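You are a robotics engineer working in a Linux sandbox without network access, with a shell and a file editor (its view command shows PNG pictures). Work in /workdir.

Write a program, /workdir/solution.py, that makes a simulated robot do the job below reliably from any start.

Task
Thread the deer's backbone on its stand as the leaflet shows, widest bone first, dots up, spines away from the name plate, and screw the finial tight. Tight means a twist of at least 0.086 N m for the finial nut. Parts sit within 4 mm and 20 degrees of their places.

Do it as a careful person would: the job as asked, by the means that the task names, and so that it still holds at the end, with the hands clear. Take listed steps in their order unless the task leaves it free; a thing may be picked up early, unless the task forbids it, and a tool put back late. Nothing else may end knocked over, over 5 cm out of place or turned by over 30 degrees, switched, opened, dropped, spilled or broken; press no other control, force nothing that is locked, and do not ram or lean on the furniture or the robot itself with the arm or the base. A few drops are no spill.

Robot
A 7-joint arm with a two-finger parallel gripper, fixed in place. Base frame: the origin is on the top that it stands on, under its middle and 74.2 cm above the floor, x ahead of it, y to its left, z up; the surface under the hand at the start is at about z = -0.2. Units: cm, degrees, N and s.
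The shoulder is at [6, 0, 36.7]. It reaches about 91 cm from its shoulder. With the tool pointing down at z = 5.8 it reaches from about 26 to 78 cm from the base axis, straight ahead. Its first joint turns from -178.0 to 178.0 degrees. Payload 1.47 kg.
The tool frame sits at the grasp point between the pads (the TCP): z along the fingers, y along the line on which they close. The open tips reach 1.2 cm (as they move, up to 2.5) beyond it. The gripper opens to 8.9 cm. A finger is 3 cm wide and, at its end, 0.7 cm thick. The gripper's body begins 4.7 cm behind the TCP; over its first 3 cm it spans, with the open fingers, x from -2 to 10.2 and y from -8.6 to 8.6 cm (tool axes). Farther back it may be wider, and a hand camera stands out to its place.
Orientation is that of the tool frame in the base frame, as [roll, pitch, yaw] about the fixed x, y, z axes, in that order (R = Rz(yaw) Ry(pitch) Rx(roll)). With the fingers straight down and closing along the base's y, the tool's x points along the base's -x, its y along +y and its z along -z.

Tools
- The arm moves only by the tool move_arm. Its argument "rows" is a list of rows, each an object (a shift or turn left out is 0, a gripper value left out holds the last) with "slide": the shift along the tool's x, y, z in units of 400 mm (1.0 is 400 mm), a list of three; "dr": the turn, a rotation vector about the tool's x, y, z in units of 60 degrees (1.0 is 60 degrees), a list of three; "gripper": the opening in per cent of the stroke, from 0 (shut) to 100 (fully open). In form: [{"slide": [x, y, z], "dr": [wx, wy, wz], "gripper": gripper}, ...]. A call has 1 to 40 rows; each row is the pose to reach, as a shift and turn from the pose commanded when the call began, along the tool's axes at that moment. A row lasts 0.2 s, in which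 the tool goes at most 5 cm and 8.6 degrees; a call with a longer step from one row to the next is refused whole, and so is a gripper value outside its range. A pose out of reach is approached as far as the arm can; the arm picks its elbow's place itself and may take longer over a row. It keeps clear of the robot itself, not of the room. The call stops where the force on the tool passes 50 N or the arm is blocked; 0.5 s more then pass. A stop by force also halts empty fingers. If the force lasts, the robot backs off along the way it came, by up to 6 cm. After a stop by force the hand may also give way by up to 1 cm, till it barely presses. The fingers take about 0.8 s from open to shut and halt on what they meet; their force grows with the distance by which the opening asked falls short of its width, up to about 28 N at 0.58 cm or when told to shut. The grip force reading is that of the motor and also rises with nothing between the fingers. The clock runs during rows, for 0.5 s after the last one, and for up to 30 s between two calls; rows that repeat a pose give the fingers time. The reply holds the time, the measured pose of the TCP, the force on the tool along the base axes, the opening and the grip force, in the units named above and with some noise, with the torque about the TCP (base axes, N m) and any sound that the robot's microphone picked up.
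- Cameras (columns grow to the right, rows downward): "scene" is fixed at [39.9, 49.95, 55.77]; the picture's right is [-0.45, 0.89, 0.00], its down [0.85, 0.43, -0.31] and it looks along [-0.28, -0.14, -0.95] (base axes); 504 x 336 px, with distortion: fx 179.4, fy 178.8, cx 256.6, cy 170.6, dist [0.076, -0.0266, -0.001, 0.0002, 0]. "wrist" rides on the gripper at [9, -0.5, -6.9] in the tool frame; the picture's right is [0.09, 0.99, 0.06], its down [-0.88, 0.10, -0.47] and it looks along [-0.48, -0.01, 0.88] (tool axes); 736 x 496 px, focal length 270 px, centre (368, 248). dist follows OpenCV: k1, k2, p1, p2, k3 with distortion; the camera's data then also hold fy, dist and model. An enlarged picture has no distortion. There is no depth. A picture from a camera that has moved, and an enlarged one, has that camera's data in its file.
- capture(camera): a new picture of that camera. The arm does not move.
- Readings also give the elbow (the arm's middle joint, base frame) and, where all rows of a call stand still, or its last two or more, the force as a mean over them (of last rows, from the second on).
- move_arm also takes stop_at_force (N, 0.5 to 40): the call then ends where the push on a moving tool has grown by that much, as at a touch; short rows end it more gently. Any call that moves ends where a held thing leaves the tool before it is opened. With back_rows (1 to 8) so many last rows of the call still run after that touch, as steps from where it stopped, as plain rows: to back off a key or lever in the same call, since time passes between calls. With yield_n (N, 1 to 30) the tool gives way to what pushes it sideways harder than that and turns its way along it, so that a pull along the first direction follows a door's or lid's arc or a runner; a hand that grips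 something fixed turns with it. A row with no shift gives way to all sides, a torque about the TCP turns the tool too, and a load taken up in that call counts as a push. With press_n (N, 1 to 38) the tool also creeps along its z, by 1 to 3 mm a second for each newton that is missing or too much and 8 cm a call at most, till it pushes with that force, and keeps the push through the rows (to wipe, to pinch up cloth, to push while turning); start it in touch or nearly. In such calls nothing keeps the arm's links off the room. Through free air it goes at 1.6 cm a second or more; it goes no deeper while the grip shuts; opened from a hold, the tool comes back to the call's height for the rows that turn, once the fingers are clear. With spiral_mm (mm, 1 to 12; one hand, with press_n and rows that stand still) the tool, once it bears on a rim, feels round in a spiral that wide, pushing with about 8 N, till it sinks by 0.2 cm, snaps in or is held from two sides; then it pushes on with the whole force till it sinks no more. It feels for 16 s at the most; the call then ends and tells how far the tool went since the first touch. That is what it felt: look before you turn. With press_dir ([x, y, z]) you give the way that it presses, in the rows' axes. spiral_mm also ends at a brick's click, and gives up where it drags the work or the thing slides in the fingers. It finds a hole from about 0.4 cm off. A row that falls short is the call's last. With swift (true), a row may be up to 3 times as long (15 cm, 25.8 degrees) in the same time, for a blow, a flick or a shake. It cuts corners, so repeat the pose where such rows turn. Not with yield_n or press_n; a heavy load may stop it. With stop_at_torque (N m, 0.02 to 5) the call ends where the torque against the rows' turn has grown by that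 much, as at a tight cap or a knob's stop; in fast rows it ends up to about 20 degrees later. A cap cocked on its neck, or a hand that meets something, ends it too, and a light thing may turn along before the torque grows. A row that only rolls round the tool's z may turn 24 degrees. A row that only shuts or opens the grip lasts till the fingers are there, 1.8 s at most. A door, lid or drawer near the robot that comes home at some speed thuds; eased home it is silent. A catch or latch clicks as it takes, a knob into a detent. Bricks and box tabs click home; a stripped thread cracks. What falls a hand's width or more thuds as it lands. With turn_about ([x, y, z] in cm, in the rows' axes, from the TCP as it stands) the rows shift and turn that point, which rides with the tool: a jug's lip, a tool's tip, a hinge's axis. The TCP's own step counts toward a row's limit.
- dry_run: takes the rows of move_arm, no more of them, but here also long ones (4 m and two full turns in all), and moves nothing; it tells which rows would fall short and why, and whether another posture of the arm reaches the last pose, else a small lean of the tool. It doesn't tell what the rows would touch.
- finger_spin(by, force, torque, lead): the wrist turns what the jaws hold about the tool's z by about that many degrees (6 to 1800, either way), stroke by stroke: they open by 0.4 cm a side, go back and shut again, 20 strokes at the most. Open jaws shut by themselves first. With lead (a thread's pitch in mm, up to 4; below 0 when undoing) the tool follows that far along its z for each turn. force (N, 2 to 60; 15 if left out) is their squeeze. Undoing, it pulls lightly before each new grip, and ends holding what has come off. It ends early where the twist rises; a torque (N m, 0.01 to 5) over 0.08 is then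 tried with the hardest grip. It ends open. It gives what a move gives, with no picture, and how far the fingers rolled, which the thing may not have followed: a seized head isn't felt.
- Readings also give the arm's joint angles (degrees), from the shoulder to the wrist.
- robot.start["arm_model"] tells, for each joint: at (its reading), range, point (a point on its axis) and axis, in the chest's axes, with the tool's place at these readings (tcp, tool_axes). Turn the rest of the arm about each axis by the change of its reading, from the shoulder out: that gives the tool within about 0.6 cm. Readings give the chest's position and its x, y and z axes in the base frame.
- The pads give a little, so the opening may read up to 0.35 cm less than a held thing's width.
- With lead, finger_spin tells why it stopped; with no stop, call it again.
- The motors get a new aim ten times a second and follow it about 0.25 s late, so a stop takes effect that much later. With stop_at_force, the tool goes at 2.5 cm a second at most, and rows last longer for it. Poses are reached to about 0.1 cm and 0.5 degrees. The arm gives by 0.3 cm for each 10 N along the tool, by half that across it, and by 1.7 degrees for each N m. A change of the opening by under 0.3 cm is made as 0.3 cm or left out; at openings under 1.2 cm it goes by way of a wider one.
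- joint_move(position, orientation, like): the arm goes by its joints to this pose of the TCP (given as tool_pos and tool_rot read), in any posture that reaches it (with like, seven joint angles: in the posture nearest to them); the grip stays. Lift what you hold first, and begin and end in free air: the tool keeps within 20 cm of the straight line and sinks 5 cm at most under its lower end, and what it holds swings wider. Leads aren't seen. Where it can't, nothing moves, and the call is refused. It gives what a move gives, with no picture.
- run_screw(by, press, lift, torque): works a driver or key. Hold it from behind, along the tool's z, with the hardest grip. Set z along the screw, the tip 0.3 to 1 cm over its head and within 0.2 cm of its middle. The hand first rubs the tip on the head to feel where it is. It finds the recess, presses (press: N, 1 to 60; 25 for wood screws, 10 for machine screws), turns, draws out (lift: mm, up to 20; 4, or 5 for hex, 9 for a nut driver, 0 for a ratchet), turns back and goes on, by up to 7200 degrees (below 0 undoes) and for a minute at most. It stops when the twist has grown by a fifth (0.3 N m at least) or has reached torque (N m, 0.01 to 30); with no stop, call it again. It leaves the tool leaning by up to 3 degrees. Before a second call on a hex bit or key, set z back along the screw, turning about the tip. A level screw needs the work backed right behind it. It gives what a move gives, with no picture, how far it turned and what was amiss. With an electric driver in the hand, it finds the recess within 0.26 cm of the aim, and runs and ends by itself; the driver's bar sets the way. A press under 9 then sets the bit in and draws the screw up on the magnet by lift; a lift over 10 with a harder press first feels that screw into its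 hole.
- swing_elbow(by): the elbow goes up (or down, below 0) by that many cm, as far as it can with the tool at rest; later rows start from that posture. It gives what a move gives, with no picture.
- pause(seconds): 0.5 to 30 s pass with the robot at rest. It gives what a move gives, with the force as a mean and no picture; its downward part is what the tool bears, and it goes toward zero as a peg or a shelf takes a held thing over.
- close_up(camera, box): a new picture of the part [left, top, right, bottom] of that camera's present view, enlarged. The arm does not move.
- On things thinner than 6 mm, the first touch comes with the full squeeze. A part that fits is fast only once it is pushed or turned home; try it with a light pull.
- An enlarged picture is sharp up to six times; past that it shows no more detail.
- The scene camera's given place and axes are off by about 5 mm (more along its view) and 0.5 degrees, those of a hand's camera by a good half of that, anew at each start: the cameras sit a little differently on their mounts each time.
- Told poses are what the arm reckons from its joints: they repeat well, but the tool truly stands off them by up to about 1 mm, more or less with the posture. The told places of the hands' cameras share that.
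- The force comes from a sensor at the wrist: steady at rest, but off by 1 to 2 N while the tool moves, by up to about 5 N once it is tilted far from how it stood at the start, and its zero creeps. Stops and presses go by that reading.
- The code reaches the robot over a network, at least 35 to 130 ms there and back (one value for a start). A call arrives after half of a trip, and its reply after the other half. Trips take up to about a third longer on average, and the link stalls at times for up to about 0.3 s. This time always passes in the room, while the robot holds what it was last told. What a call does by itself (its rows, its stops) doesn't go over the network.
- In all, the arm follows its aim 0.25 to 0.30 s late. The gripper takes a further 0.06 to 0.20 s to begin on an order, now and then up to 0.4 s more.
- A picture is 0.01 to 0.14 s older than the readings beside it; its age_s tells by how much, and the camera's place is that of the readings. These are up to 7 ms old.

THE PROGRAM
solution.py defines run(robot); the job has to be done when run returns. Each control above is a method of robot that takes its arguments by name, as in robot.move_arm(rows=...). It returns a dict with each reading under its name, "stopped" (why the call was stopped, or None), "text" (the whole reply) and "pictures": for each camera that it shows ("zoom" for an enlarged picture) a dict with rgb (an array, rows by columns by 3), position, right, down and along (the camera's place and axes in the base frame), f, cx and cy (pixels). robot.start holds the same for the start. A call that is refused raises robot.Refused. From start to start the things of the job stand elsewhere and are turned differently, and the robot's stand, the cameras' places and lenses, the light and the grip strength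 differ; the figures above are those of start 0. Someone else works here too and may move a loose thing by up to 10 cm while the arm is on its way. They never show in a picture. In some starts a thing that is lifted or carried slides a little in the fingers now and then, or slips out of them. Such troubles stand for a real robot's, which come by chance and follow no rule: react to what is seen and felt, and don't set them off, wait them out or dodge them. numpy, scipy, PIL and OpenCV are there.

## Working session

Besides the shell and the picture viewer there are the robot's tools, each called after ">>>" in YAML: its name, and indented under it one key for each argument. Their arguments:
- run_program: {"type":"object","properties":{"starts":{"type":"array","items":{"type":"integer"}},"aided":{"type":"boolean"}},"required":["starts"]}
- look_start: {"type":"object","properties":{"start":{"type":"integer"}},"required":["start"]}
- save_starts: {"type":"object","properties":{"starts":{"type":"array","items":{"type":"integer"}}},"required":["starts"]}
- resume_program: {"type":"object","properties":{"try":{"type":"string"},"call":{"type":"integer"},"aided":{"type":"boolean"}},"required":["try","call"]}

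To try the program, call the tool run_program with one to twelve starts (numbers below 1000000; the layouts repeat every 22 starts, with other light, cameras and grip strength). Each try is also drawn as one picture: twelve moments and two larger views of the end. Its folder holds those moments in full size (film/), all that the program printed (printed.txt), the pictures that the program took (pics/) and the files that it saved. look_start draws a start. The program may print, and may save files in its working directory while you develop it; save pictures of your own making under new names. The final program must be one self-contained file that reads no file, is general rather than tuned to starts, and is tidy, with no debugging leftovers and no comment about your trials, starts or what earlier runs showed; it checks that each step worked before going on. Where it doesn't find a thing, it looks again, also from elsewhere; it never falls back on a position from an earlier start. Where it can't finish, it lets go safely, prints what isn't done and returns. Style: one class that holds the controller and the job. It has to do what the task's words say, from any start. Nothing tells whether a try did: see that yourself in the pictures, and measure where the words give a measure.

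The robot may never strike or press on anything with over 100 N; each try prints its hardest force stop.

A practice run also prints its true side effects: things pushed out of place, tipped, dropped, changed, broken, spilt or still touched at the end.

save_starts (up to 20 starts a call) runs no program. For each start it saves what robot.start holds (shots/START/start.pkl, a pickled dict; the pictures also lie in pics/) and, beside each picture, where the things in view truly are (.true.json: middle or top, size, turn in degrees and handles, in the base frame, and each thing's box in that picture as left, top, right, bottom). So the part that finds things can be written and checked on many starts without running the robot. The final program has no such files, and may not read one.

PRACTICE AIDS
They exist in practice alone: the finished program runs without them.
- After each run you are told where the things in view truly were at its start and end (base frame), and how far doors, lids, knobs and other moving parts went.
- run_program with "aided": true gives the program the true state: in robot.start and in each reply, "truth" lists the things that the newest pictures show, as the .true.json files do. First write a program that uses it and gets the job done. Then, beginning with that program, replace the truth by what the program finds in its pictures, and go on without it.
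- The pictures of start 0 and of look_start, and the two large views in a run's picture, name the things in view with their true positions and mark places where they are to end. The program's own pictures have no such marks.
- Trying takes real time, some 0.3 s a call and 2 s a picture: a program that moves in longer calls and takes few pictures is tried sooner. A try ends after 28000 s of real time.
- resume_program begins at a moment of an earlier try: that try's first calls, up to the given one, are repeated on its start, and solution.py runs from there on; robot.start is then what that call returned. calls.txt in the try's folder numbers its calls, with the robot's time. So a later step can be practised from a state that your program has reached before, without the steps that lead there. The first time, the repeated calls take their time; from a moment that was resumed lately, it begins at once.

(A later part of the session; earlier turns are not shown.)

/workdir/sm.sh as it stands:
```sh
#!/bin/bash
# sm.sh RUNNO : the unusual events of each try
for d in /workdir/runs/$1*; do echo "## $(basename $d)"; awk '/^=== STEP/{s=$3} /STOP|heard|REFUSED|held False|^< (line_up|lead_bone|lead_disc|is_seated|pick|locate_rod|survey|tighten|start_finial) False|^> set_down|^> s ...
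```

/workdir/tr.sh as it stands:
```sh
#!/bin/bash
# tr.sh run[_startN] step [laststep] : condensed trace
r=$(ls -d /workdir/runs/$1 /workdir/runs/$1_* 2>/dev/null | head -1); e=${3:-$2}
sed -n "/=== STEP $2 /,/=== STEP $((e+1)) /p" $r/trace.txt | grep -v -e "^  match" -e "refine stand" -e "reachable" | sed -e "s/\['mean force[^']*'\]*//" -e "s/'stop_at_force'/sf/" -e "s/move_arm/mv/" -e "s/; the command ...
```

```bash
cd /workdir && sed -n 900,1300p core.py
```

```text
                    self.adopt_stand(raised(seen.pose, (before - seen.pose)[2, 3]))
                    if apart(before, seen.pose) < 0.8:
                        return True
            if not self.feels_held():
                break
        return False

    def locate_rod(self):
        """Measures the rod's tip from two sides; tells whether it could."""
        tip = Record(kind="tip", load=self.stand.load)
        views, poses = [], []
        for side, ahead in ((4.5, 5), (-4.5, 5), (-6.5, 7), (6.5, 7)):
            goal = self.rod_view_pose(side, ahead)
            if apart(goal, self.tool) > 1 and not self.glide(goal):
                return False
            anchor = self.on_rod(ROD_TIP - 0.7)[:3, 3]
            views.append(self.close_view(anchor, 2))
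            poses.append(self.match(views[-1], [(tip, self.stand.pose)], anchor, 0.45, 40)[2])
            for view, pose in zip(views[:-1], poses):
                if apart(pose, poses[-1]) < 0.2:
                    pair = [view, views[-1]]
                    pose, quality = self.refine(pair, tip, (pose + poses[-1]) / 2, (X, Y, Z), (0.1, 0.06, 0.04))
                    if quality > 0.5 and abs(pose[2, 3] - self.table) < 0.4:
                        self.stand_heights.append(pose[2, 3])
                        pose[2, 3] = np.median(self.stand_heights)
                        self.stand.pose = self.refine(pair, tip, pose, (X, Y), (0.06, 0.04))[0]
                        return True
        return False

    # ------------------------------------------------------------ picking up

    def grips_on(self, part, leans):
        """The ways to take a part, each with the tool's place in the part's frame; the plainest comes first."""
        scale, grips = self.scale, []

        def offer(place, width, spare, cost=0):
            grips.append(Record(place=place, width=width, opening=min(width + spare, STROKE), cost=cost + lean / 12))

        def centred(y, heading, floor, rise):
            return corner_frame((0, y, floor), heading, lean, np.mean(finger_span(lean, rise - floor)))

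        for lean in leans:
            if part.kind == "bone":
                heights = np.linspace(0.6, 1.8, 9)
                arch, end = np.where(heights < 1.4, 3.05, 2.75) * scale, spine_end(part.rank) * scale
                back, front = finger_span(lean, heights * scale - 0.3)
                offer(corner_frame((0, 0, 0.3), -90, lean, max(arch + front)), 0.39 * scale, 1.8)
                offer(corner_frame((0, 0, 0.3), 90, lean, -max(arch - back)), 0.39 * scale, 4, 0.5)
                for heading in (52, 70, 90, 110, 128, -52, -70, -90, -110, -128) * (lean > 15):
                    offer(centred(0, heading, 1.33 * scale, 1.75 * scale), 3.3 * scale, 0.8, 3)
                for heading in (0, 180):
                    offer(centred((end - 1.65 * scale) / 2, heading, 0.2, 1.2), end + 1.65 * scale, 1.2, 1)
            elif part.kind == "nut":
                for heading in range(0, 360, 15):
                    offer(centred(0, heading, 0.2 if lean else 0.35, 0.9), 2.5 * scale, 1.4)
            else:
                floor = -0.3 - 0.01 * lean if part.on_peg else 0.04
                for heading in np.arange(22.5, 360, 45):
                    offer(centred(0, heading, floor, 0.25), 3 * scale, 0.9)
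        return grips

    def righting_grips(self, part, roll):
        """Grips that lean half way over, so that they suit the part before and after a quarter roll."""
        grips = []
        for lean, turn in ((60, 0), (56, 0), (30, 180), (34, 180)):
            grip = self.grips_on(part, (lean,))[0]
            if part.kind == "nut":
                behind = 2 * FINGER_HALF_WIDTH * toward(lean)[0] - GIRTH["nut"] * self.scale + 0.15
                grip.place = corner_frame((0, 0, -0.2), -90, lean, behind)
            elif roll == 180:
                grip.place = frame((0, 0, HEIGHT["bone"] * self.scale), (0, 180, 0)) @ grip.place
            grip.place, grip.cost = grip.place @ frame(turn=(0, 0, turn)), 0
            grips.append(grip)
        return grips[:2] if (part.kind, roll) == ("bone", 90) else grips

    def reachable(self, part, choices):
        """Those (part's pose, grip) pairs that the arm can reach from above, the easiest first."""
        ways = []
        for pose, grip in choices:
            if ways and grip.cost > min(way.cost for way in ways) + 1:
                continue
            goal = pose @ grip.place
            corners = apply(goal, [(x, y * grip.width / 2, FINGER_TIP) for x in (-1.5, 1.5) for y in (-1, 1)])
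            low = self.posture(goal) if corners[:, 2].min() > self.table - 0.25 and goal[2, 2] < -0.4 else None
            high = None if low is None else self.posture_like(raised(goal, 5), low)
            if high is not None:
                gap = min(self.clearance(angles, grip.opening, part) for angles in (low, high))
                strain = abs(high - self.angles).max() / 200 + max(0, abs(low[6]) - 150) / 15 + max(0, 45 - low[3], low[3] - 160) / 15
                strain += 8 * abs(goal[2, 1]) + 4 * (1 + goal[2, 2])
                if gap > 0.6:
                    ways.append(Record(pose=pose, grip=grip, above=high, cost=grip.cost + strain + 2 * max(0, 2.5 - gap)))
        return sorted(ways, key=lambda way: way.cost)

    def approach(self, ways):
        """Travels to just above the first of the ways that there is a route to; gives that way, or None."""
        for way in islice(ways, 4):
            if not self.held:
                self.grip(way.grip.opening)
            if self.travel(raised(way.pose @ way.grip.place, 5), way.above):
                return way
        return None

    def pick(self, part, ways):
        """Takes the part in one of these ways after a last look; tells whether it is held."""
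        way = self.approach(ways)
        if way is None:
            return False
        self.loose = [each for each in self.loose if each is not part]
        self.read(self.robot.pause(seconds=0.5))
        seen = self.inspect(part.kind, self.middle_of(part))
        if seen is None:
            return False
        symmetry = {"bone": 360, "disc": 45 if seen.on_peg else 1, "nut": 1}[part.kind]
        turns = round(turn_of(inv(seen.pose) @ part.pose)[2] / symmetry)
        seen.pose = seen.pose @ frame(turn=(0, 0, turns * symmetry))
        change = inv(part.pose) @ seen.pose
        if seen.rank == part.rank and norm(turn_of(change)) < 10 and norm(change[:3, 3]) < 1 and self.lift(seen, way.grip):
            return True
        self.loose.append(seen)
        return False

    def closings(self, part, grip):
        """The openings to try in turn. Felt crumples, and clamps its peg, unless it is only just pinched."""
        if part.kind != "disc":
            return [0]
        firm = grip.width * np.cos(np.radians(22.5)) - FELT_SQUEEZE
        return firm + FELT_SQUEEZE * np.array((0, -1) if part.on_peg else (2.5, 1.2, 0, -1))

    def lift(self, part, grip):
        """Grips the part from just above it and raises it; tells whether it came along."""
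        goal = part.pose @ grip.place
        self.glide(raised(goal, 2.5))
        self.glide(goal, 0.4, stop_at_force=5)
        for closing in self.closings(part, grip):
            if self.tool[2, 3] > goal[2, 3] + 0.2:
                break
            self.grip(closing)
            self.held, part.grip, part.in_hand = part, grip, inv(self.tool) @ part.pose
            if self.feels_held():
                self.glide(raised(goal, 1.4), 0.25)
                self.glide(raised(goal, 5), 1.2)
                if self.measure_held() if part.kind == "disc" else self.feels_held():
                    return True
                if self.feels_held():
                    self.glide(goal, 0.4, stop_at_force=3)
            self.let_go()
        self.glide(raised(goal, 5))
        return False

    def feels_held(self):
        return self.opening > 0.1 and -0.6 < self.opening - self.held.grip.width < 0.3

    def let_go(self):
        self.grip(max(self.held.grip.opening, self.opening + 1))
        self.held = None

    def measure_held(self):
        """Measures how the part sits in the fingers; tells whether it could."""
        part = self.held
        if not self.feels_held():
            return False
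        view = self.close_view(apply(self.tool @ part.in_hand, (0, 0, HEIGHT[part.kind] / 2)), 3.2)
        last = view.tool @ part.in_hand
        free = (X, Y, Z, ROLL, PITCH, YAW)[:5 + (part.kind == "bone")]
        fits = [self.refine([view], part, last, free, (0.15, 0.08, 0.05))]
        if fits[0][1] < 0.75:
            slid = self.match(view, [(part, last)], apply(last, (0, 0, HEIGHT[part.kind])), 1.0, 12)[2]
            fits.append(self.refine([view], part, slid, free, (0.25, 0.15, 0.08, 0.05)))
        pose, quality = max(fits, key=lambda fit: fit[1])
        if quality < 0.6 or part.kind == "bone" and not self.shows_dots(view, pose):
            return False
        part.in_hand = inv(view.tool) @ pose
        return True

    def set_down(self):
        """Puts the held part on a bare patch of mat, turned so that it is easy to take for threading."""
        part, grip = self.held, self.held.grip
        room = cv2.distanceTransform(np.uint8(self.bare), cv2.DIST_L2, 5) * CELL
        detour = abs(norm(GROUND - SHOULDER, axis=2) - 48) / 6 + norm(GROUND - self.tool[:2, 3], axis=2) / 25
        roll = max(0, part.roll - 90)
        next_grips = self.righting_grips(part, roll) if roll else self.grips_on(part, (0,))[:1]
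        for place in peaks(np.float32(20 + np.minimum(room, 12) - detour) * (room > RADIUS[part.kind] + 1.5), 0, 6, 10):
            if self.opening < 0.1:
                return self.let_go()
            foot = self.table + 0.4 * part.on_peg
            poses = [frame((*place, foot), (0, 0, yaw)) @ self.resting(part.kind, roll) for yaw in range(0, 360, 20)]
            ways = self.reachable(part, product(poses, [grip]))
            way = self.approach(way for way in ways if self.reachable(part, product([way.pose], next_grips)))
            if way:
                goal = way.pose @ grip.place
                self.glide(goal, 0.25, stop_at_force=3)
                self.let_go()
                part.pose, part.roll, part.on_peg = way.pose, roll, False
                self.loose.append(part)
                return self.glide(raised(goal, 5))
        raise RuntimeError("there is no room to put it down")

    def fetch(self, kind, rank):
        """Gets a part of this kind into the hand in a grip fit for threading, by way of another grip if need be."""
        if self.held and not self.measure_held():
            self.set_down()
        for attempt in range(15):
            if self.held:
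                return
            if not self.parts(kind, rank):
                self.grip(STROKE)
                if not self.survey(lambda: bool(self.parts(kind, rank)), self.tool[:2, 3]):
                    raise RuntimeError("it was not found")
            part = min(self.parts(kind, rank), key=lambda each: abs(norm(each.pose[:2, 3] - SHOULDER) - 48))
            fit = self.grips_on(part, LEANS if kind == "disc" else (0,))[:1 if kind == "bone" else None]
            ways = [] if part.roll else self.reachable(part, product([part.pose], fit))
            if ways and (attempt % 5 < 4 or kind == "disc"):
                self.pick(part, ways[attempt // 3 % len(ways):])
                continue
            others = self.righting_grips(part, part.roll) if part.roll else self.grips_on(part, LEANS)[1:]
            ways = self.reachable(part, product([part.pose], others))
            if ways and self.pick(part, ways[attempt // 3 % len(ways):]):
                self.set_down()
        if not self.held:
            raise RuntimeError("it could not be picked up")

    # ------------------------------------------------------------ threading

    def threading_pose(self, height):
        """The tool pose that puts the held part's underside on the rod at this nominal height."""
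        pose = self.on_rod(height)
        if self.held.kind != "bone":
            pose = pose @ frame(turn=(0, 0, 180 - heading_of(inv(self.held.in_hand)[:2, 1])))
        return pose @ inv(self.held.in_hand)

    def lowest_height(self, seat):
        """How far down the held part can be led before the rod meets the hand, or the fingers the stack."""
        lengths = np.arange(0, ROD_TIP, 0.1)
        rod = apply(self.held.in_hand, np.outer(lengths, (0, 0, self.scale)))
        x, back = rod[:, 0], -rod[:, 2]
        body = (back > 3.9) & (x < 2.65 + 0.125 * (back - 4.5))
        bracket = back > 10.7 - 0.65 * (x - 3.4)
        camera = norm((rod - apply(self.mount, (0, 0, -1.2)))[:, ::2], axis=1) < 2.5
        room = lengths[np.argmax(body | bracket | camera)]
        tips = apply(inv(self.held.in_hand), [(side * FINGER_HALF_WIDTH, 0, FINGER_TIP) for side in (1, -1)])
        return max(ROD_TIP - room, seat + 0.15 + max(0, 0.1 - tips[:, 2].min() / self.scale))

    def line_up(self):
        """Brings the held part just over the rod's tip; tells whether it is there."""
        if not (self.check_stand() and self.locate_rod() and self.measure_held()):
            return False
        self.glide(self.threading_pose(ROD_TIP + 3))
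        for _ in range(3):
            before = self.held.in_hand
            self.glide(self.threading_pose(ROD_TIP + 0.5))
            if not self.measure_held():
                return False
            if norm((self.held.in_hand - before)[:3, 3]) < 0.1:
                break
        return self.glide(self.threading_pose(ROD_TIP + 0.3))

    def withdraw(self):
        """Lifts the hand straight up till it is clear of the rod."""
        self.glide(raised(self.aim, max(0, self.on_rod(ROD_TIP)[2, 3] + 5.5 - self.tool[2, 3])), 1.5)

    def held_height(self):
        return (inv(self.stand.pose) @ self.tool @ self.held.in_hand)[2, 3] / self.scale

    def circle_down(self, pose, radius, depth):
        """Goes twice round the pose while sinking by the depth; tells whether nothing stopped it."""
        turns = [frame((*radius * toward(50 * index), -depth * index / 16)) @ pose for index in range(16)]
        return self.follow(turns + [raised(pose, -depth)], stop_at_force=6)

    def lead_bone(self, seat):
        """Leads the held bone down the rod as far as the hand can; tells whether it got past the rod's shoulder."""
        heights = np.r_[np.arange(ROD_TIP + 0.15, ROD_SHOULDER + 0.2, -0.13), ROD_SHOULDER + np.arange(0.15, -0.4, -0.05)]
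        if not self.follow([self.threading_pose(height) for height in heights], stop_at_force=3):
            if self.held_height() > ROD_SHOULDER + 0.3:
                return False
            self.circle_down(self.threading_pose(self.held_height()), 0.07, 0.35)
        self.glide(self.threading_pose(ROD_SHOULDER - 0.8), 0.1, stop_at_force=4)
        if self.held_height() > ROD_SHOULDER - 0.65:
            return False
        self.glide(self.threading_pose(self.lowest_height(seat)), 0.4, stop_at_force=5)
        return True

    def lead_disc(self):
        """Works the held disc over the rod's shoulder, from where it slides down by itself."""
        if not self.glide(self.threading_pose(ROD_SHOULDER + 0.1), 0.2, stop_at_force=4):
            return False
        self.circle_down(self.threading_pose(ROD_SHOULDER), 0.08, 0.4)
        self.glide(self.threading_pose(ROD_SHOULDER - 0.8), 0.15, stop_at_force=4)
        return True

    def shake_down(self, part, release):
        """Nudges a part that may be hanging on the rod where it was let go."""
        if self.travel(raised(release, self.on_rod(ROD_TIP)[2, 3] + 5.5 - release[2, 3])):
            self.glide(release, 0.4, stop_at_force=3)
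            self.grip(part.grip.width + 0.1)
            self.circle_down(self.aim, 0.2, -0.8)
            self.grip(part.grip.opening + 0.5)
            self.withdraw()

    def is_seated(self, part, seat, tolerance=0.45):
        """Looks from both sides whether the part lies on the rod at the seat's height."""
        part.pose = self.on_rod(seat)
        for ahead in (5, 2):
            views = [self.close_view(self.top_of(part), 4) for side in (4.5, -4.5) if self.travel(self.rod_view_pose(side, ahead))]
            if views:
                pose = self.match(views[0], [(part, part.pose)], self.top_of(part), 0.4, 14)[2]
                pose, quality = self.refine(views, part, pose, (X, Y, Z, YAW)[:3 + (part.kind == "bone")], (0.15, 0.12, 0.08))
                if quality > 0.5 and abs((pose - part.pose)[2, 3]) < tolerance:
                    return True
        return False

    def add(self, kind, rank):
        """Puts the next bone or disc on the stack."""
        seat = COLLAR_TOP + self.stand.load
        for _ in range(8):
            self.fetch(kind, rank)
            if not (self.line_up() and (self.lead_bone(seat) if kind == "bone" else self.lead_disc())):
                if self.feels_held() or self.held_height() > ROD_TIP + 1:
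                    self.withdraw()
                    continue
            part, release = self.held, self.aim
            self.let_go()
            self.withdraw()
            if not self.is_seated(part, seat):
                self.shake_down(part, release)
                if not self.is_seated(part, seat):
                    continue
            self.stand.load += HEIGHT[kind]
            return
        raise RuntimeError("it would not go on the rod")

    # ------------------------------------------------------------ the finial

    def start_finial(self):
        """Sets the held nut over the stud, down to where its thread begins; tells whether it went on."""
        if not self.line_up():
            return False
        self.glide(self.threading_pose(ROD_SHOULDER + 0.3), 0.05, stop_at_force=3)
        if self.held_height() > ROD_TIP - 0.45:
            self.follow([self.aim], press_n=8, spiral_mm=3)
        if self.held_height() > ROD_TIP - 0.45 or not self.feels_held():
            self.withdraw()
            return False
        return True

    def tighten(self):
        """Spins the nut down and lets it go; tells whether the twist rose to what was asked."""
        nut, height = self.held, self.held_height()
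        if abs(nut.in_hand[0, 3]) > 0.15 or tilt_of(nut.in_hand) < 178:
            self.grip(nut.grip.opening)
            nut.in_hand = frame((0, nut.in_hand[1, 3], 0)) @ inv(nut.grip.place)
            self.glide(self.threading_pose(height), 0.2)
        for _ in range(8):
            reply = self.read(self.robot.finger_spin(by=1800, force=15, torque=TWIST_NM, lead=THREAD_LEAD_MM))
            if reply["stopped"]:
                break
        self.aim, self.held = self.tool, None
        self.withdraw()
        return "torque asked" in str(reply["stopped"])

    def screw_finial(self):
        for _ in range(6):
            self.fetch("nut", 0)
            nut = self.held
            if self.start_finial() and self.tighten() and self.is_seated(nut, COLLAR_TOP + self.stand.load, 0.25):
                return
        raise RuntimeError("it could not be screwed tight")

    # ------------------------------------------------------------ the job

    def prepare(self):
        self.glide(raised(self.tool, max(0, 35 - self.tool[2, 3])))
        self.take_stock()
        self.survey(self.all_found, self.stand.pose[:2, 3] if self.stand else self.tool[:2, 3])
        if not self.stand:
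            raise RuntimeError("the stand was not found")
        self.calibrate()
        self.find_front()

    def run(self):
        steps = [("finding the kit", self.prepare, ())]
        for rank in range(BONES):
            steps += [(f"felt disc {rank}", self.add, ("disc", 0))] * (rank > 0)
            steps += [(f"bone {rank + 1}", self.add, ("bone", rank))]
        steps += [("the finial", self.screw_finial, ())]
        for index, (name, step, arguments) in enumerate(steps):
            try:
                step(*arguments)
            except (RuntimeError, self.robot.Refused) as trouble:
                print(f"Stopped at {name}: {trouble}. Not done: {', '.join(each[0] for each in steps[index:])}.")
                return
        print("The backbone is threaded and the finial is tight.")


def run(robot):
    BackboneJob(robot).run()
```

```bash
cd /workdir && cat dev.py; ./sm.sh 022
```

```text
# ================= development wrapper =================
import time, pickle, traceback, os
np.set_printoptions(precision=2, suppress=True, linewidth=200)
def P(T): return f"{T[:3,3]} yaw {heading_of(T[:2,0]):.1f} tilt {tilt_of(T):.1f}"
class Spy:
    def __init__(s, r): s.r=r; s.start=r.start; s.Refused=r.Refused; s.n=0; s.pic=0; s.truth=r.start.get('truth'); s.clock=0; s.f=open('trace.txt','w')
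    def log(s,*a): print(*a,file=s.f); s.f.flush()
    def __getattr__(s, name):
        def call(**kw):
            try: r=getattr(s.r,name)(**kw)
            except s.Refused as e: s.log('   REFUSED',name,{k:v for k,v in kw.items() if k!='rows'},e); raise
            s.n+=1; s.truth=r.get('truth',s.truth); s.clock=r.get('clock',s.clock)
            if r.get('pictures'): s.pic+=1
            if name not in('capture','close_up'):
                known=('clock','tool_pos','tool_rot','contact_force','torque','grip_width','grip_force','joint angles','elbow','joints allow','chest')
                extra=[l for l in r['text'].split('\n') if not l.startswith(known)]
                s.log(f"   #{s.n} t{r.get('clock')} {name}",len(kw.get('rows',[])) or '',{k:v for k,v in kw.items() if k not in('rows','position','orientation','like')} or '',r.get('tool_pos'),'F',r.get('contact_force'),'Tz',r.get('torque',[0]*3)[2],'w',r.get('grip_width'),r.get('grip_force'),*(['q',np.round(r['joint angles']).astype(int)] if name=='joint_move' else []),'STOP '+str(r['stopped']) if r.get('stopped') else '',extra or '')
            return r
        return call
class Dev(BackboneJob):
    k=0
    def log(s,*a): s.robot.log(*a)
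    def view_of(s,p):
        v=super().view_of(p); v.n=s.robot.n; v.pic=s.robot.pic
        with open('views.pkl','ab') as f: pickle.dump(dict(n=v.n,pic=v.pic,tool=v.tool,f=v.f,centre=v.centre,opening=v.opening,mount=s.mount,told=s.told_mount,scale=s.scale,table=s.table,stand=s.stand and (s.stand.pose,s.stand.load),held=s.held and (s.held.kind,s.held.rank,s.held.in_hand)),f)
        return v
    def refine(s,views,part,pose,free,*a,**k):
        out,q=super().refine(views,part,pose,free,*a,**k)
        s.log(f'  refine {part.kind} pic{[v.pic for v in views]} q{q:.2f}',P(out),'d',(out-pose)[:3,3])
        if DRAW:
          for v in views:
            im=np.clip(v.image[...,::-1]*1.2,0,255).astype(np.uint8).copy()
            for p in s.trace(v,part,out,False)[1]: cv2.circle(im,tuple(int(a) for a in np.round(p*8)),10,(255,0,255),-1,cv2.LINE_AA,3)
            cv2.putText(im,f'q{q:.2f}',(600,30),0,1,(0,255,255),2); cv2.imwrite(f'o{v.pic:03d}_{part.kind}.jpg',im)
        return out,q
    def match(s,view,guesses,anchor,*a):
        r=super().match(view,guesses,anchor,*a); s.log(f'  match {r[1].kind} pic{view.pic} score {r[0]:.2f}',r[2][:3,3]); return r
    def spot(s):
        r=super().spot(); s.log('spot pic',s.lens.pic,[(k,p[:2].round().tolist()) for k,p in r],'leaflet',s.leaflet is not None and P(s.leaflet))
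        cv2.imwrite('map.png',np.uint8(np.dstack([s.paper,s.mat,s.paper&~s.mat]))[::-1]*255); return r
    def adjust(s,x):
        r=super().adjust(x); e=inv(s.told_mount)@s.mount; s.log('adjust',r,len(x),'mount',e[:3,3],turn_of(e),'scale %.4f table %.3f'%(s.scale,s.table))
        for p in s.loose+[s.stand]: s.log('    ',p.kind,p.rank,P(p.pose))
        return r
    def measure_held(s,*a):
        r=super().measure_held(*a); s.log('held',r,s.held and (s.held.in_hand[:3,3].round(3).tolist(),'axis',np.degrees(s.held.in_hand[:2,2]))); return r
def wrap(name):
    def f(s,*a,**k):
        d=lambda x:(f'{x.kind}{getattr(x,"rank","")} '+(P(x.pose) if hasattr(x,'pose') else '') if isinstance(x,Record) and hasattr(x,'kind') else f'[{len(x)}]' if isinstance(x,list) else P(x) if isinstance(x,np.ndarray) and x.shape==(4,4) else '' if callable(x) or isinstance(x,Record) else str(x))
        if name not in QUIET: s.log('>',name,*map(d,a))
        t=time.time(); r=getattr(BackboneJob,name)(s,*a,**k); s.log('<',name,d(r),'(%.1fs)'%(time.time()-t)); return r
    setattr(Dev,name,f)
QUIET='inspect reachable lowest_height sees_name_plate is_seated locate_rod'.split()
for n in QUIET+'survey calibrate find_front pick fetch thread add screw_finial set_down lift lead_bone lead_disc shake_down check_stand line_up start_finial tighten find_stand rest recover'.split():
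    if hasattr(BackboneJob,n): wrap(n)
DRAW=True
RESUME=None
def stepwrap(name):
    inner=getattr(Dev,name)
    def f(s,*a):
        s.k+=1
        if RESUME and s.k<RESUME[1]: return
        if RESUME and s.k==RESUME[1]: s.__dict__.update(pickle.load(open(f'/workdir/runs/{RESUME[0]}/state{s.k}.pkl','rb')))
        st={k:v for k,v in s.__dict__.items() if k!='robot'}
        if s.k>1:
            for p in s.loose+[s.stand]: p.view=None
            st['lens']=Record(**{**s.lens.__dict__,'image':np.zeros(s.lens.image.shape[:2]+(0,))})
            pickle.dump(st,open(f'state{s.k}.pkl','wb')); s.log(f'=== STEP {s.k} after call {s.robot.n}')
        return inner(s,*a)
    setattr(Dev,name,f)
for n in 'prepare add screw_finial'.split(): stepwrap(n)
SKIP=False
def run(robot):
    if SKIP: Dev.tighten=lambda s:(_ for _ in ()).throw(RuntimeError('SKIPPED the spinning'))
    t=time.time(); spy=Spy(robot)
    try: Dev(spy).run()
    except Exception: print(traceback.format_exc()[-900:])
    print('real %.0f s'%(time.time()-t))
## 022_start10
: > survey [49.18 -3.02]
6: < pick False
6: > survey [27.67 24.54]
10: > set_down
10:  #343 t457.6 move_arm 21 {'stop_at_force': 3} [41.95, 32.93, 3.06] F [-0.2, 0.0, -0.5] Tz -0.02 w 5.56 27.3 STOP stopped in row 21: force
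10:  #366 t492.5 move_arm 22 {'stop_at_force': 3} [51.67, 1.0, 18.97] F [-0.1, 0.7, -0.2] Tz 0.0 w 0.4 25.5 STOP stopped in row 21: force
13:  #454 t621.3 move_arm 27 {'stop_at_force': 3} [48.99, -2.52, 19.63] F [-0.9, 0.6, 0.0] Tz -0.01 w 2.45 27.3 STOP stopped in row 22: force
## 022_start11
: > survey [ 41.48 -14.99]
      7 2:  REFUSED joint_move it found no way there; nothing moved
2: < pick False
     12 2:  REFUSED joint_move it found no way there; nothing moved
2: < pick False
     12 2:  REFUSED joint_move it found no way there; nothing moved
2: < pick False
     12 2:  REFUSED joint_move it found no way there; nothing moved
2: < pick False
2: > set_down
2:  #116 t152.4 move_arm 22 {'stop_at_force': 3} [48.89, -32.99, 3.88] F [0.1, -0.6, -0.9] Tz -0.03 w 0.41 25.4 STOP stopped in row 19: force
2:  #124 t166.0 move_arm 8 {'stop_at_force': 5} [48.25, -32.71, 2.62] F [-0.4, -0.2, -0.3] Tz 0.0 w 2.2 0.0 STOP stopped in row 8: force
6: > set_down
6:  #245 t336.8 move_arm 22 {'stop_at_force': 3} [47.7, -32.31, 2.77] F [-0.6, -0.1, 0.7] Tz -0.01 w 0.41 25.1 STOP stopped in row 22: force
8: < pick False
8: > survey [ 41.3 -36.27]
12: > set_down
13: > set_down
13:  #516 t688.6 move_arm 27 {'stop_at_force': 3} [41.59, -15.44, 19.57] F [-0.6, -1.0, -0.9] Tz 0.0 w 2.35 27.4 STOP stopped in row 22: force
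## 022_start12
: > survey [ 37.5 -32.35]
      2 :  REFUSED joint_move it found no way there; nothing moved
2:  #126 t102.5 move_arm 22 {'stop_at_force': 3} [23.25, -24.43, 19.11] F [0.3, 0.1, -0.2] Tz 0.0 w 0.36 25.9 STOP stopped in row 6: force
2: < lead_bone False
6: > set_down
12: > set_down
     12 12:  REFUSED joint_move it found no way there; nothing moved
13:  #483 t608.8 move_arm 25 {'stop_at_force': 3} [18.97, -24.19, 18.66] F [0.3, -1.8, -0.5] Tz 0.02 w 2.28 27.4 STOP stopped in row 17: force
## 022_start4
: > survey [47.96 -4.76]
4:  #153 t184.1 move_arm 22 {'stop_at_force': 3} [52.03, -3.21, 18.86] F [-0.4, -0.2, 1.0] Tz 0.01 w 0.41 24.0 STOP stopped in row 20: force
10: > set_down
12: < pick False
12: > survey [30.48 38.83]
## 022_start6
: > survey [29.23 44.77]
4: > set_down
8: > set_down
     90 13:  REFUSED joint_move it found no way there; nothing moved
13: < line_up False
13: < start_finial False
     90 13:  REFUSED joint_move it found no way there; nothing moved
13: < line_up False
13: < start_finial False
     36 13:  REFUSED joint_move it found no way there; nothing moved
13: < line_up False
13: < start_finial False
     36 13:  REFUSED joint_move it found no way there; nothing moved
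13: < line_up False
13: < start_finial False
     36 13:  REFUSED joint_move it found no way there; nothing moved
13: < line_up False
13: < start_finial False
     36 13:  REFUSED joint_move it found no way there; nothing moved
13: < line_up False
13: < start_finial False
## 022_start7
: > survey [34.31 -3.29]
13:  #395 t493.7 move_arm 26 {'stop_at_force': 3} [34.15, -3.36, 18.53] F [-0.3, -0.9, 0.7] Tz -0.02 w 2.3 27.8 STOP stopped in row 22: force
## 022_start8
: > survey [49.43 -6.69]
13:  #408 t521.7 move_arm 27 {'stop_at_force': 3} [49.26, -6.7, 18.82] F [0.5, 1.0, -1.2] Tz 0.0 w 2.31 22.5 STOP stopped in row 21: force
## 022_start9
: > survey [33.54 45.02]
2: < pick False
2: > survey [33.3 62.48]
4:  REFUSED joint_move it found no way there; nothing moved
6:  #189 t259.8 joint_move [42.88, 55.62, 14.53] F [0.7, -0.2, 0.3] Tz 0.0 w 0.0 18.7 q [ 56 51 1 72 -1 56 -10] STOP the held thing left the tool
6: < line_up False
6: < is_seated False
6: > shake_down bone2 [33.1 45.25 6.95] yaw -93.1 tilt 0.0 [42.88 55.62 14.53] yaw 66.8 tilt 179.5
6: < is_seated False
6: > survey [34.86 40.62]
10: > set_down
12: > set_down
13:  #472 t661.9 move_arm 26 {'stop_at_force': 3} [33.16, 45.25, 18.76] F [-0.1, 0.4, -0.3] Tz 0.0 w 2.37 22.8 STOP stopped in row 18: force
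```

```bash
cd /workdir && W=230 ./tr.sh 022_start6 13 | head -50; echo ......; W=230 ./tr.sh 022_start11 2 | head -50
```

```text
=== STEP 13 after call 388
> screw_finial
> fetch nut 0
> pick nut0 [19.09 11.29 -0.1 ] yaw 0.0 [4]
   #389 t514.5 mv 2  [34.71, 41.35, 24.1] F [0.0, 0.1, -0.8] Tz 0.0 w 3.67 0.1  
   #390 t516.9 joint_move   [49.34, 44.3, 31.73] F [0.0, -0.1, -0.5] Tz -0.07 w 3.67 0.0 q [  15   15   39  120   78   -2 -140]  
   #391 t519.1 joint_move   [30.97, 21.52, 25.97] F [0.2, 0.0, -0.2] Tz 0.0 w 3.67 0.1 q [ -25   20   78  122  157  -56 -144]  
   REFUSED joint_move {'position': [19.08703241249059, 11.290275766204488, 7.749648234293531], 'orientation': [-179.99946714062781, 0.0001778897376285044, 30.000061024631314], 'like': [-10.598053109358384, 15.480759786695767, 71.6
   #392 t529.6 mv 11 {sf: 10} [19.1, 11.33, 7.75] F [0.4, -0.1, -0.4] Tz 0.0 w 3.67 0.1  
   #393 t530.6 pause  {'seconds': 0.5} [19.1, 11.34, 7.76] F [0.5, 0.0, -0.3] Tz 0.01 w 3.67 0.2  
  refine nut pic[125] q0.93 [19.14 11.35  0.04] yaw 0.0 d [0.05 0.06 0.15]
< inspect nut0 [19.05 11.3  -0.1 ] yaw 0.0 (0.6s)
> lift nut0 [19.05 11.3  -0.1 ] yaw 0.0 
   #395 t531.9 mv 3  [19.07, 11.29, 5.25] F [-0.2, -0.3, -0.4] Tz 0.0 w 3.67 0.2  
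   #396 t534.1 mv 8 {sf: 5} [19.05, 11.31, 2.77] F [0.4, -0.4, -0.5] Tz 0.0 w 3.67 0.1  
   #397 t535.5 mv 2  [19.05, 11.31, 2.77] F [0.5, -0.3, -0.5] Tz 0.01 w 2.27 27.9  
   #398 t537.4 mv 7  [19.06, 11.28, 4.15] F [0.3, -0.2, -1.0] Tz 0.0 w 2.27 27.7  
   #399 t539.1 mv 4  [19.04, 11.25, 7.77] F [0.0, -0.2, -0.8] Tz -0.01 w 2.27 28.0  
< lift True (7.3s)
< pick True (18.6s)
< fetch None (18.8s)
> start_finial
> line_up
> check_stand
   #400 t540.6 joint_move   [31.0, 21.58, 14.03] F [0.3, 0.0, -0.8] Tz 0.0 w 2.27 27.8 q [  -1   28   53  129  144  -40 -132]  
   REFUSED joint_move {'position': [43.354617050385336, 50.95262531430414, 22.813813105038626], 'orientation': [151.43520501139875, -34.6708039638832, 122.50123453451187], 'like': [30.599559524612623, 25.575290623433503, 26.450029
   REFUSED joint_move {'position': [43.354617050385336, 50.95262531430414, 22.813813105038626], 'orientation': [151.43520501139875, -34.6708039638832, 122.50123453451187], 'like': [30.599559524612623, 25.575290623433503, 26.450029
   #401 t541.5 joint_move   [31.0, 21.55, 14.03] F [0.1, 0.0, -0.9] Tz 0.0 w 2.27 27.7 q [  -1   28   53  129  144  -40 -132]  
   REFUSED joint_move {'position': [43.354617050385336, 50.95262531430414, 22.813813105038626], 'orientation': [151.43520501139875, -34.6708039638832, 122.50123453451187], 'like': [30.599559524612623, 25.575290623433503, 26.450029
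   #402 t542.7 joint_move   [31.02, 21.53, 26.03] F [-0.1, -0.3, -0.8] Tz 0.0 w 2.27 27.5 q [ -21   17   72  121  161  -55 -148]  
   REFUSED joint_move {'position': [49.474094568310775, 49.730631249329, 33.28400178913135], 'orientation': [136.34134068351042, -34.90347369231728, 122.90332430570075], 'like': [20.64955952461262, 19.9752906234335, 35.75002952180
   REFUSED joint_move {'position': [49.36286102167162, 50.35081275249872, 34.49542823827397], 'orientation': [135.16111106994754, -35.73282753093362, 124.52334250789], 'like': [20.649525935664663, 19.341194149719666, 35.7500306243
   #403 t543.6 joint_move   [30.98, 21.57, 26.01] F [-0.2, -0.4, -0.8] Tz 0.0 w 2.27 28.0 q [ -20   17   72  121  161  -55 -148]  
   REFUSED joint_move {'position': [49.27687584832616, 50.42927358286646, 34.500301984207205], 'orientation': [135.16274078627333, -35.73215930967742, 124.62248617562587], 'like': [20.74952593566466, 19.341194149719666, 35.7500306
   #404 t544.8 joint_move   [30.97, 21.62, 37.04] F [-0.1, 0.0, -1.1] Tz -0.01 w 2.27 28.1 q [ -38   17   94  109  162  -73 -149]  
   REFUSED joint_move {'position': [53.12497095621925, 49.482071043472864, 40.997242418798166], 'orientation': [127.19650749851323, -36.84685501238059, 120.97769212299201], 'like': [11.799559524612622, 20.3752906234335, 47.0000295
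   REFUSED joint_move {'position': [52.27118145480272, 53.35053931216001, 50.06661148151678], 'orientation': [116.88697911319915, -41.89185161133097, 134.62588744486416], 'like': [11.799277234947532, 17.733528950928502, 47.0000558
   #405 t545.8 joint_move   [30.94, 21.59, 37.05] F [0.0, -0.2, -0.9] Tz 0.0 w 2.27 28.1 q [ -38   21   96  110  158  -74 -145]  
   REFUSED joint_move {'position': [51.52473465098963, 54.339597432392445, 48.63918664609996], 'orientation': [119.01845651443116, -43.155524849189455, 134.00620177964453], 'like': [12.099277234947532, 19.483528950928502, 48.15005
   REFUSED joint_move {'position': [52.226204583346245, 50.50189019041337, 39.703271727824315], 'orientation': [129.06738645724076, -37.82040078539467, 120.62100812136006], 'like': [12.099559524612623, 22.1252906234335, 48.1500295
   #406 t547.5 joint_move   [30.98, 21.6, 14.01] F [0.2, -0.1, -0.4] Tz 0.0 w 2.27 27.9 q [  -1   28   52  128  145  -40 -133]  
   REFUSED joint_move {'position': [43.51836072877692, 50.92176743801764, 22.837054593894102], 'orientation': [151.36416819264844, -34.70671711875087, 122.28872094004718], 'like': [30.69955952461262, 25.6252906234335, 26.250029521
   REFUSED joint_move {'position': [43.51836072877692, 50.92176743801764, 22.837054593894102], 'orientation': [151.36416819264844, -34.70671711875087, 122.28872094004718], 'like': [30.69955952461262, 25.6252906234335, 26.250029521
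   #407 t548.4 joint_move   [31.0, 21.59, 13.97] F [0.2, -0.1, -0.4] Tz 0.0 w 2.27 28.2 q [  -1   28   52  128  145  -40 -133]  
   REFUSED joint_move {'position': [43.50888209132037, 50.91794141239783, 22.788612842801115], 'orientation': [151.40141721566823, -34.679714491247765, 122.30384933789844], 'like': [30.69955952461262, 25.6752906234335, 26.25002952
   #408 t549.6 joint_move   [31.03, 21.55, 25.98] F [0.3, -0.4, -0.9] Tz 0.0 w 2.27 28.1 q [ -20   16   71  121  161  -55 -149]  
   REFUSED joint_move {'position': [49.47623137417928, 49.72642305816921, 33.28782262875306], 'orientation': [136.30148805759504, -34.84712049404819, 122.99792625263049], 'like': [20.799559524612622, 19.9252906234335, 35.550029521
   REFUSED joint_move {'position': [49.364312204092016, 50.34703901892709, 34.500546919690464], 'orientation': [135.11941170769464, -35.67622930785248, 124.61902166519427], 'like': [20.79952593566466, 19.291194149719665, 35.550030
   #409 t550.5 joint_move   [31.02, 21.53, 25.96] F [0.3, -0.3, -0.8] Tz 0.0 w 2.27 28.6 q [ -20   16   71  121  161  -55 -149]  
   REFUSED joint_move {'position': [49.299199395636066, 50.37022388470872, 34.455127182387905], 'orientation': [135.1760910876722, -35.65928167378638, 124.64557228198647], 'like': [20.84952593566466, 19.291194149719665, 35.5500306
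......
=== STEP 2 after call 63
> add bone 0
> fetch bone 0
> pick bone0 [25.83  7.52 -0.24] yaw 132.6 [1]
   #64 t71.1 mv 2  [34.2, -22.74, 26.13] F [0.0, -0.1, -0.4] Tz 0.01 w 2.15 0.0  
   #65 t72.4 joint_move   [34.23, -22.76, 37.01] F [0.1, -0.5, -0.6] Tz 0.0 w 2.15 0.0 q [-38 -22  -1 132   0  70  94]  
   #66 t75.2 joint_move   [45.3, 2.0, 17.39] F [-1.5, 0.7, 0.8] Tz -0.1 w 2.15 0.0 q [-33  -2  31 151  52  26  -9]  
   REFUSED joint_move {'position': [22.526928660828574, 4.4897672117886795, 7.561989561799404], 'orientation': [-179.99962939645226, -0.0002663659289185881, 42.5718289126063], 'like': [-39.47393015641364, 17.6558842692278, 75.6615
   REFUSED joint_move {'position': [22.526928660828574, 4.4897672117886795, 7.561989561799404], 'orientation': [-179.99962939645226, -0.0002663659289185881, 42.5718289126063], 'like': [-39.47393015641364, 17.6558842692278, 75.6615
   #67 t78.2 joint_move   [34.18, -22.76, 37.0] F [-0.3, 0.0, -0.5] Tz 0.0 w 2.15 0.0 q [-39 -22   0 132   0  71  94]  
   #68 t80.9 joint_move   [45.33, 1.91, 17.32] F [-1.5, 0.8, 1.3] Tz -0.1 w 2.15 0.0 q [-31  -2  29 151  52  26  -8]  
   REFUSED joint_move {'position': [22.526928660828574, 4.4897672117886795, 7.561989561799404], 'orientation': [-179.99962939645226, -0.0002663659289185881, 42.5718289126063], 'like': [-39.47393015641364, 17.6558842692278, 75.6615
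   REFUSED joint_move {'position': [22.526928660828574, 4.4897672117886795, 7.561989561799404], 'orientation': [-179.99962939645226, -0.0002663659289185881, 42.5718289126063], 'like': [-39.47393015641364, 17.6558842692278, 75.6615
   #69 t83.9 joint_move   [34.2, -22.74, 26.18] F [0.0, 0.3, -0.5] Tz -0.01 w 2.15 0.1 q [-38 -16  -1 144   0  51  94]  
   #70 t86.7 joint_move   [41.07, -0.66, 12.93] F [-1.2, 0.5, 0.7] Tz -0.06 w 2.15 0.0 q [-29   1  28 158  53  17 -10]  
   REFUSED joint_move {'position': [22.526928660828574, 4.4897672117886795, 7.561989561799404], 'orientation': [-179.99962939645226, -0.0002663659289185881, 42.5718289126063], 'like': [-39.47393015641364, 17.6558842692278, 75.6615
   #71 t89.7 joint_move   [34.21, -22.75, 26.17] F [0.2, -0.3, -0.3] Tz 0.0 w 2.15 0.0 q [-38 -16  -1 145   0  51  94]  
   #72 t92.5 joint_move   [41.08, -0.82, 12.97] F [-0.9, 0.3, 0.8] Tz -0.04 w 2.15 0.0 q [-30   1  28 158  53  17 -10]  
   REFUSED joint_move {'position': [22.526928660828574, 4.4897672117886795, 7.561989561799404], 'orientation': [-179.99962939645226, -0.0002663659289185881, 42.5718289126063], 'like': [-39.47393015641364, 17.6558842692278, 75.6615
   #73 t95.4 joint_move   [34.19, -22.75, 37.01] F [0.2, 0.0, -0.3] Tz 0.0 w 2.15 0.0 q [-39 -22   0 132   0  71  94]  
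   #74 t98.2 joint_move   [45.3, 1.95, 17.36] F [-1.4, 0.3, 1.0] Tz -0.09 w 2.15 0.1 q [-32  -2  31 151  52  26  -9]  
   REFUSED joint_move {'position': [22.526928660828574, 4.4897672117886795, 7.561989561799404], 'orientation': [-179.99962939645226, -0.0002663659289185881, 42.5718289126063], 'like': [-39.47393015641364, 17.6558842692278, 75.6615
< pick False (18.9s)
> pick bone0 [25.83  7.52 -0.24] yaw 132.6 [1]
   #75 t99.2 mv 2  [45.32, 1.98, 17.35] F [-1.6, 0.6, 0.8] Tz -0.11 w 2.15 0.2  
   REFUSED joint_move {'position': [22.526928660828574, 4.4897672117886795, 7.561989561799404], 'orientation': [-179.99962939645226, -0.0002663659289185881, 42.5718289126063], 'like': [-39.47393015641364, 17.6558842692278, 75.6615
   #76 t100.2 joint_move   [45.32, 1.98, 17.35] F [-1.5, 0.5, 0.9] Tz -0.1 w 2.15 0.0 q [-32  -2  31 151  52  26  -9]  
   REFUSED joint_move {'position': [22.526928660828574, 4.4897672117886795, 7.561989561799404], 'orientation': [-179.99962939645226, -0.0002663659289185881, 42.5718289126063], 'like': [-39.47393015641364, 17.6558842692278, 75.6615
   #77 t101.4 joint_move   [45.32, 2.01, 26.03] F [-1.3, 0.8, 0.6] Tz -0.09 w 2.15 0.0 q [-33 -18  28 149  44  44   1]  
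   REFUSED joint_move {'position': [22.526928660828574, 4.4897672117886795, 7.561989561799404], 'orientation': [-179.99962939645226, -0.0002663659289185881, 42.5718289126063], 'like': [-39.47393015641364, 17.6558842692278, 75.6615
   #78 t102.7 joint_move   [45.3, 2.03, 37.12] F [-1.5, 0.6, 1.2] Tz -0.1 w 2.15 0.0 q [-41 -29  28 138  40  65   8]  
   REFUSED joint_move {'position': [22.526928660828574, 4.4897672117886795, 7.561989561799404], 'orientation': [-179.99962939645226, -0.0002663659289185881, 42.5718289126063], 'like': [-39.47393015641364, 17.6558842692278, 75.6615
   REFUSED joint_move {'position': [22.526928660828574, 4.4897672117886795, 7.561989561799404], 'orientation': [-179.99962939645226, -0.0002663659289185881, 42.5718289126063], 'like': [-39.47393015641364, 17.6558842692278, 75.6615
   #79 t104.3 joint_move   [45.27, 2.0, 17.35] F [-1.1, 0.7, 0.9] Tz -0.08 w 2.15 0.1 q [-30  -2  29 151  52  26  -9]  
   REFUSED joint_move {'position': [22.526928660828574, 4.4897672117886795, 7.561989561799404], 'orientation': [-179.99962939645226, -0.0002663659289185881, 42.5718289126063], 'like': [-39.47393015641364, 17.6558842692278, 75.6615
   #80 t105.5 joint_move   [45.37, 1.98, 25.99] F [-1.3, 0.8, 0.6] Tz -0.1 w 2.15 0.1 q [-32 -18  27 149  43  43   2]  
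   REFUSED joint_move {'position': [22.526928660828574, 4.4897672117886795, 7.561989561799404], 'orientation': [-179.99962939645226, -0.0002663659289185881, 42.5718289126063], 'like': [-39.47393015641364, 17.6558842692278, 75.6615
   #81 t106.8 joint_move   [45.38, 2.01, 37.02] F [-1.2, 0.6, 1.2] Tz -0.1 w 2.15 0.0 q [-41 -29  28 137  40  65   8]  
   REFUSED joint_move {'position': [22.526928660828574, 4.4897672117886795, 7.561989561799404], 'orientation': [-179.99962939645226, -0.0002663659289185881, 42.5718289126063], 'like': [-39.47393015641364, 17.6558842692278, 75.6615
   REFUSED joint_move {'position': [22.526928660828574, 4.4897672117886795, 7.561989561799404], 'orientation': [-179.99962939645226, -0.0002663659289185881, 42.5718289126063], 'like': [-39.47393015641364, 17.6558842692278, 75.6615
   #82 t108.4 joint_move   [45.3, 1.95, 17.36] F [-1.7, 0.6, 1.0] Tz -0.1 w 2.15 0.0 q [-31  -2  30 151  53  26 -10]  
   REFUSED joint_move {'position': [22.526928660828574, 4.4897672117886795, 7.561989561799404], 'orientation': [-179.99962939645226, -0.0002663659289185881, 42.5718289126063], 'like': [-39.47393015641364, 17.6558842692278, 75.6615
   #83 t109.6 joint_move   [45.32, 1.95, 26.06] F [-1.1, 0.6, 1.1] Tz -0.08 w 2.15 0.2 q [-33 -18  27 149  44  44   2]  
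   REFUSED joint_move {'position': [22.526928660828574, 4.4897672117886795, 7.561989561799404], 'orientation': [-179.99962939645226, -0.0002663659289185881, 42.5718289126063], 'like': [-39.47393015641364, 17.6558842692278, 75.6615
   #84 t110.9 joint_move   [45.35, 1.94, 37.1] F [-1.3, 0.8, 1.2] Tz -0.09 w 2.15 0.1 q [-40 -29  28 138  40  65   8]  
   REFUSED joint_move {'position': [22.526928660828574, 4.4897672117886795, 7.561989561799404], 'orientation': [-179.99962939645226, -0.0002663659289185881, 42.5718289126063], 'like': [-39.47393015641364, 17.6558842692278, 75.6615
< pick False (9.2s)
> pick bone0 [25.83  7.52 -0.24] yaw 132.6 [1]
   #85 t111.9 mv 2  [45.34, 1.95, 37.0] F [-1.5, 0.6, 1.0] Tz -0.1 w 2.15 0.1  
   REFUSED joint_move {'position': [22.526928660828574, 4.4897672117886795, 7.561989561799404], 'orientation': [-179.99962939645226, -0.0002663659289185881, 42.5718289126063], 'like': [-39.47393015641364, 17.6558842692278, 75.6615
```

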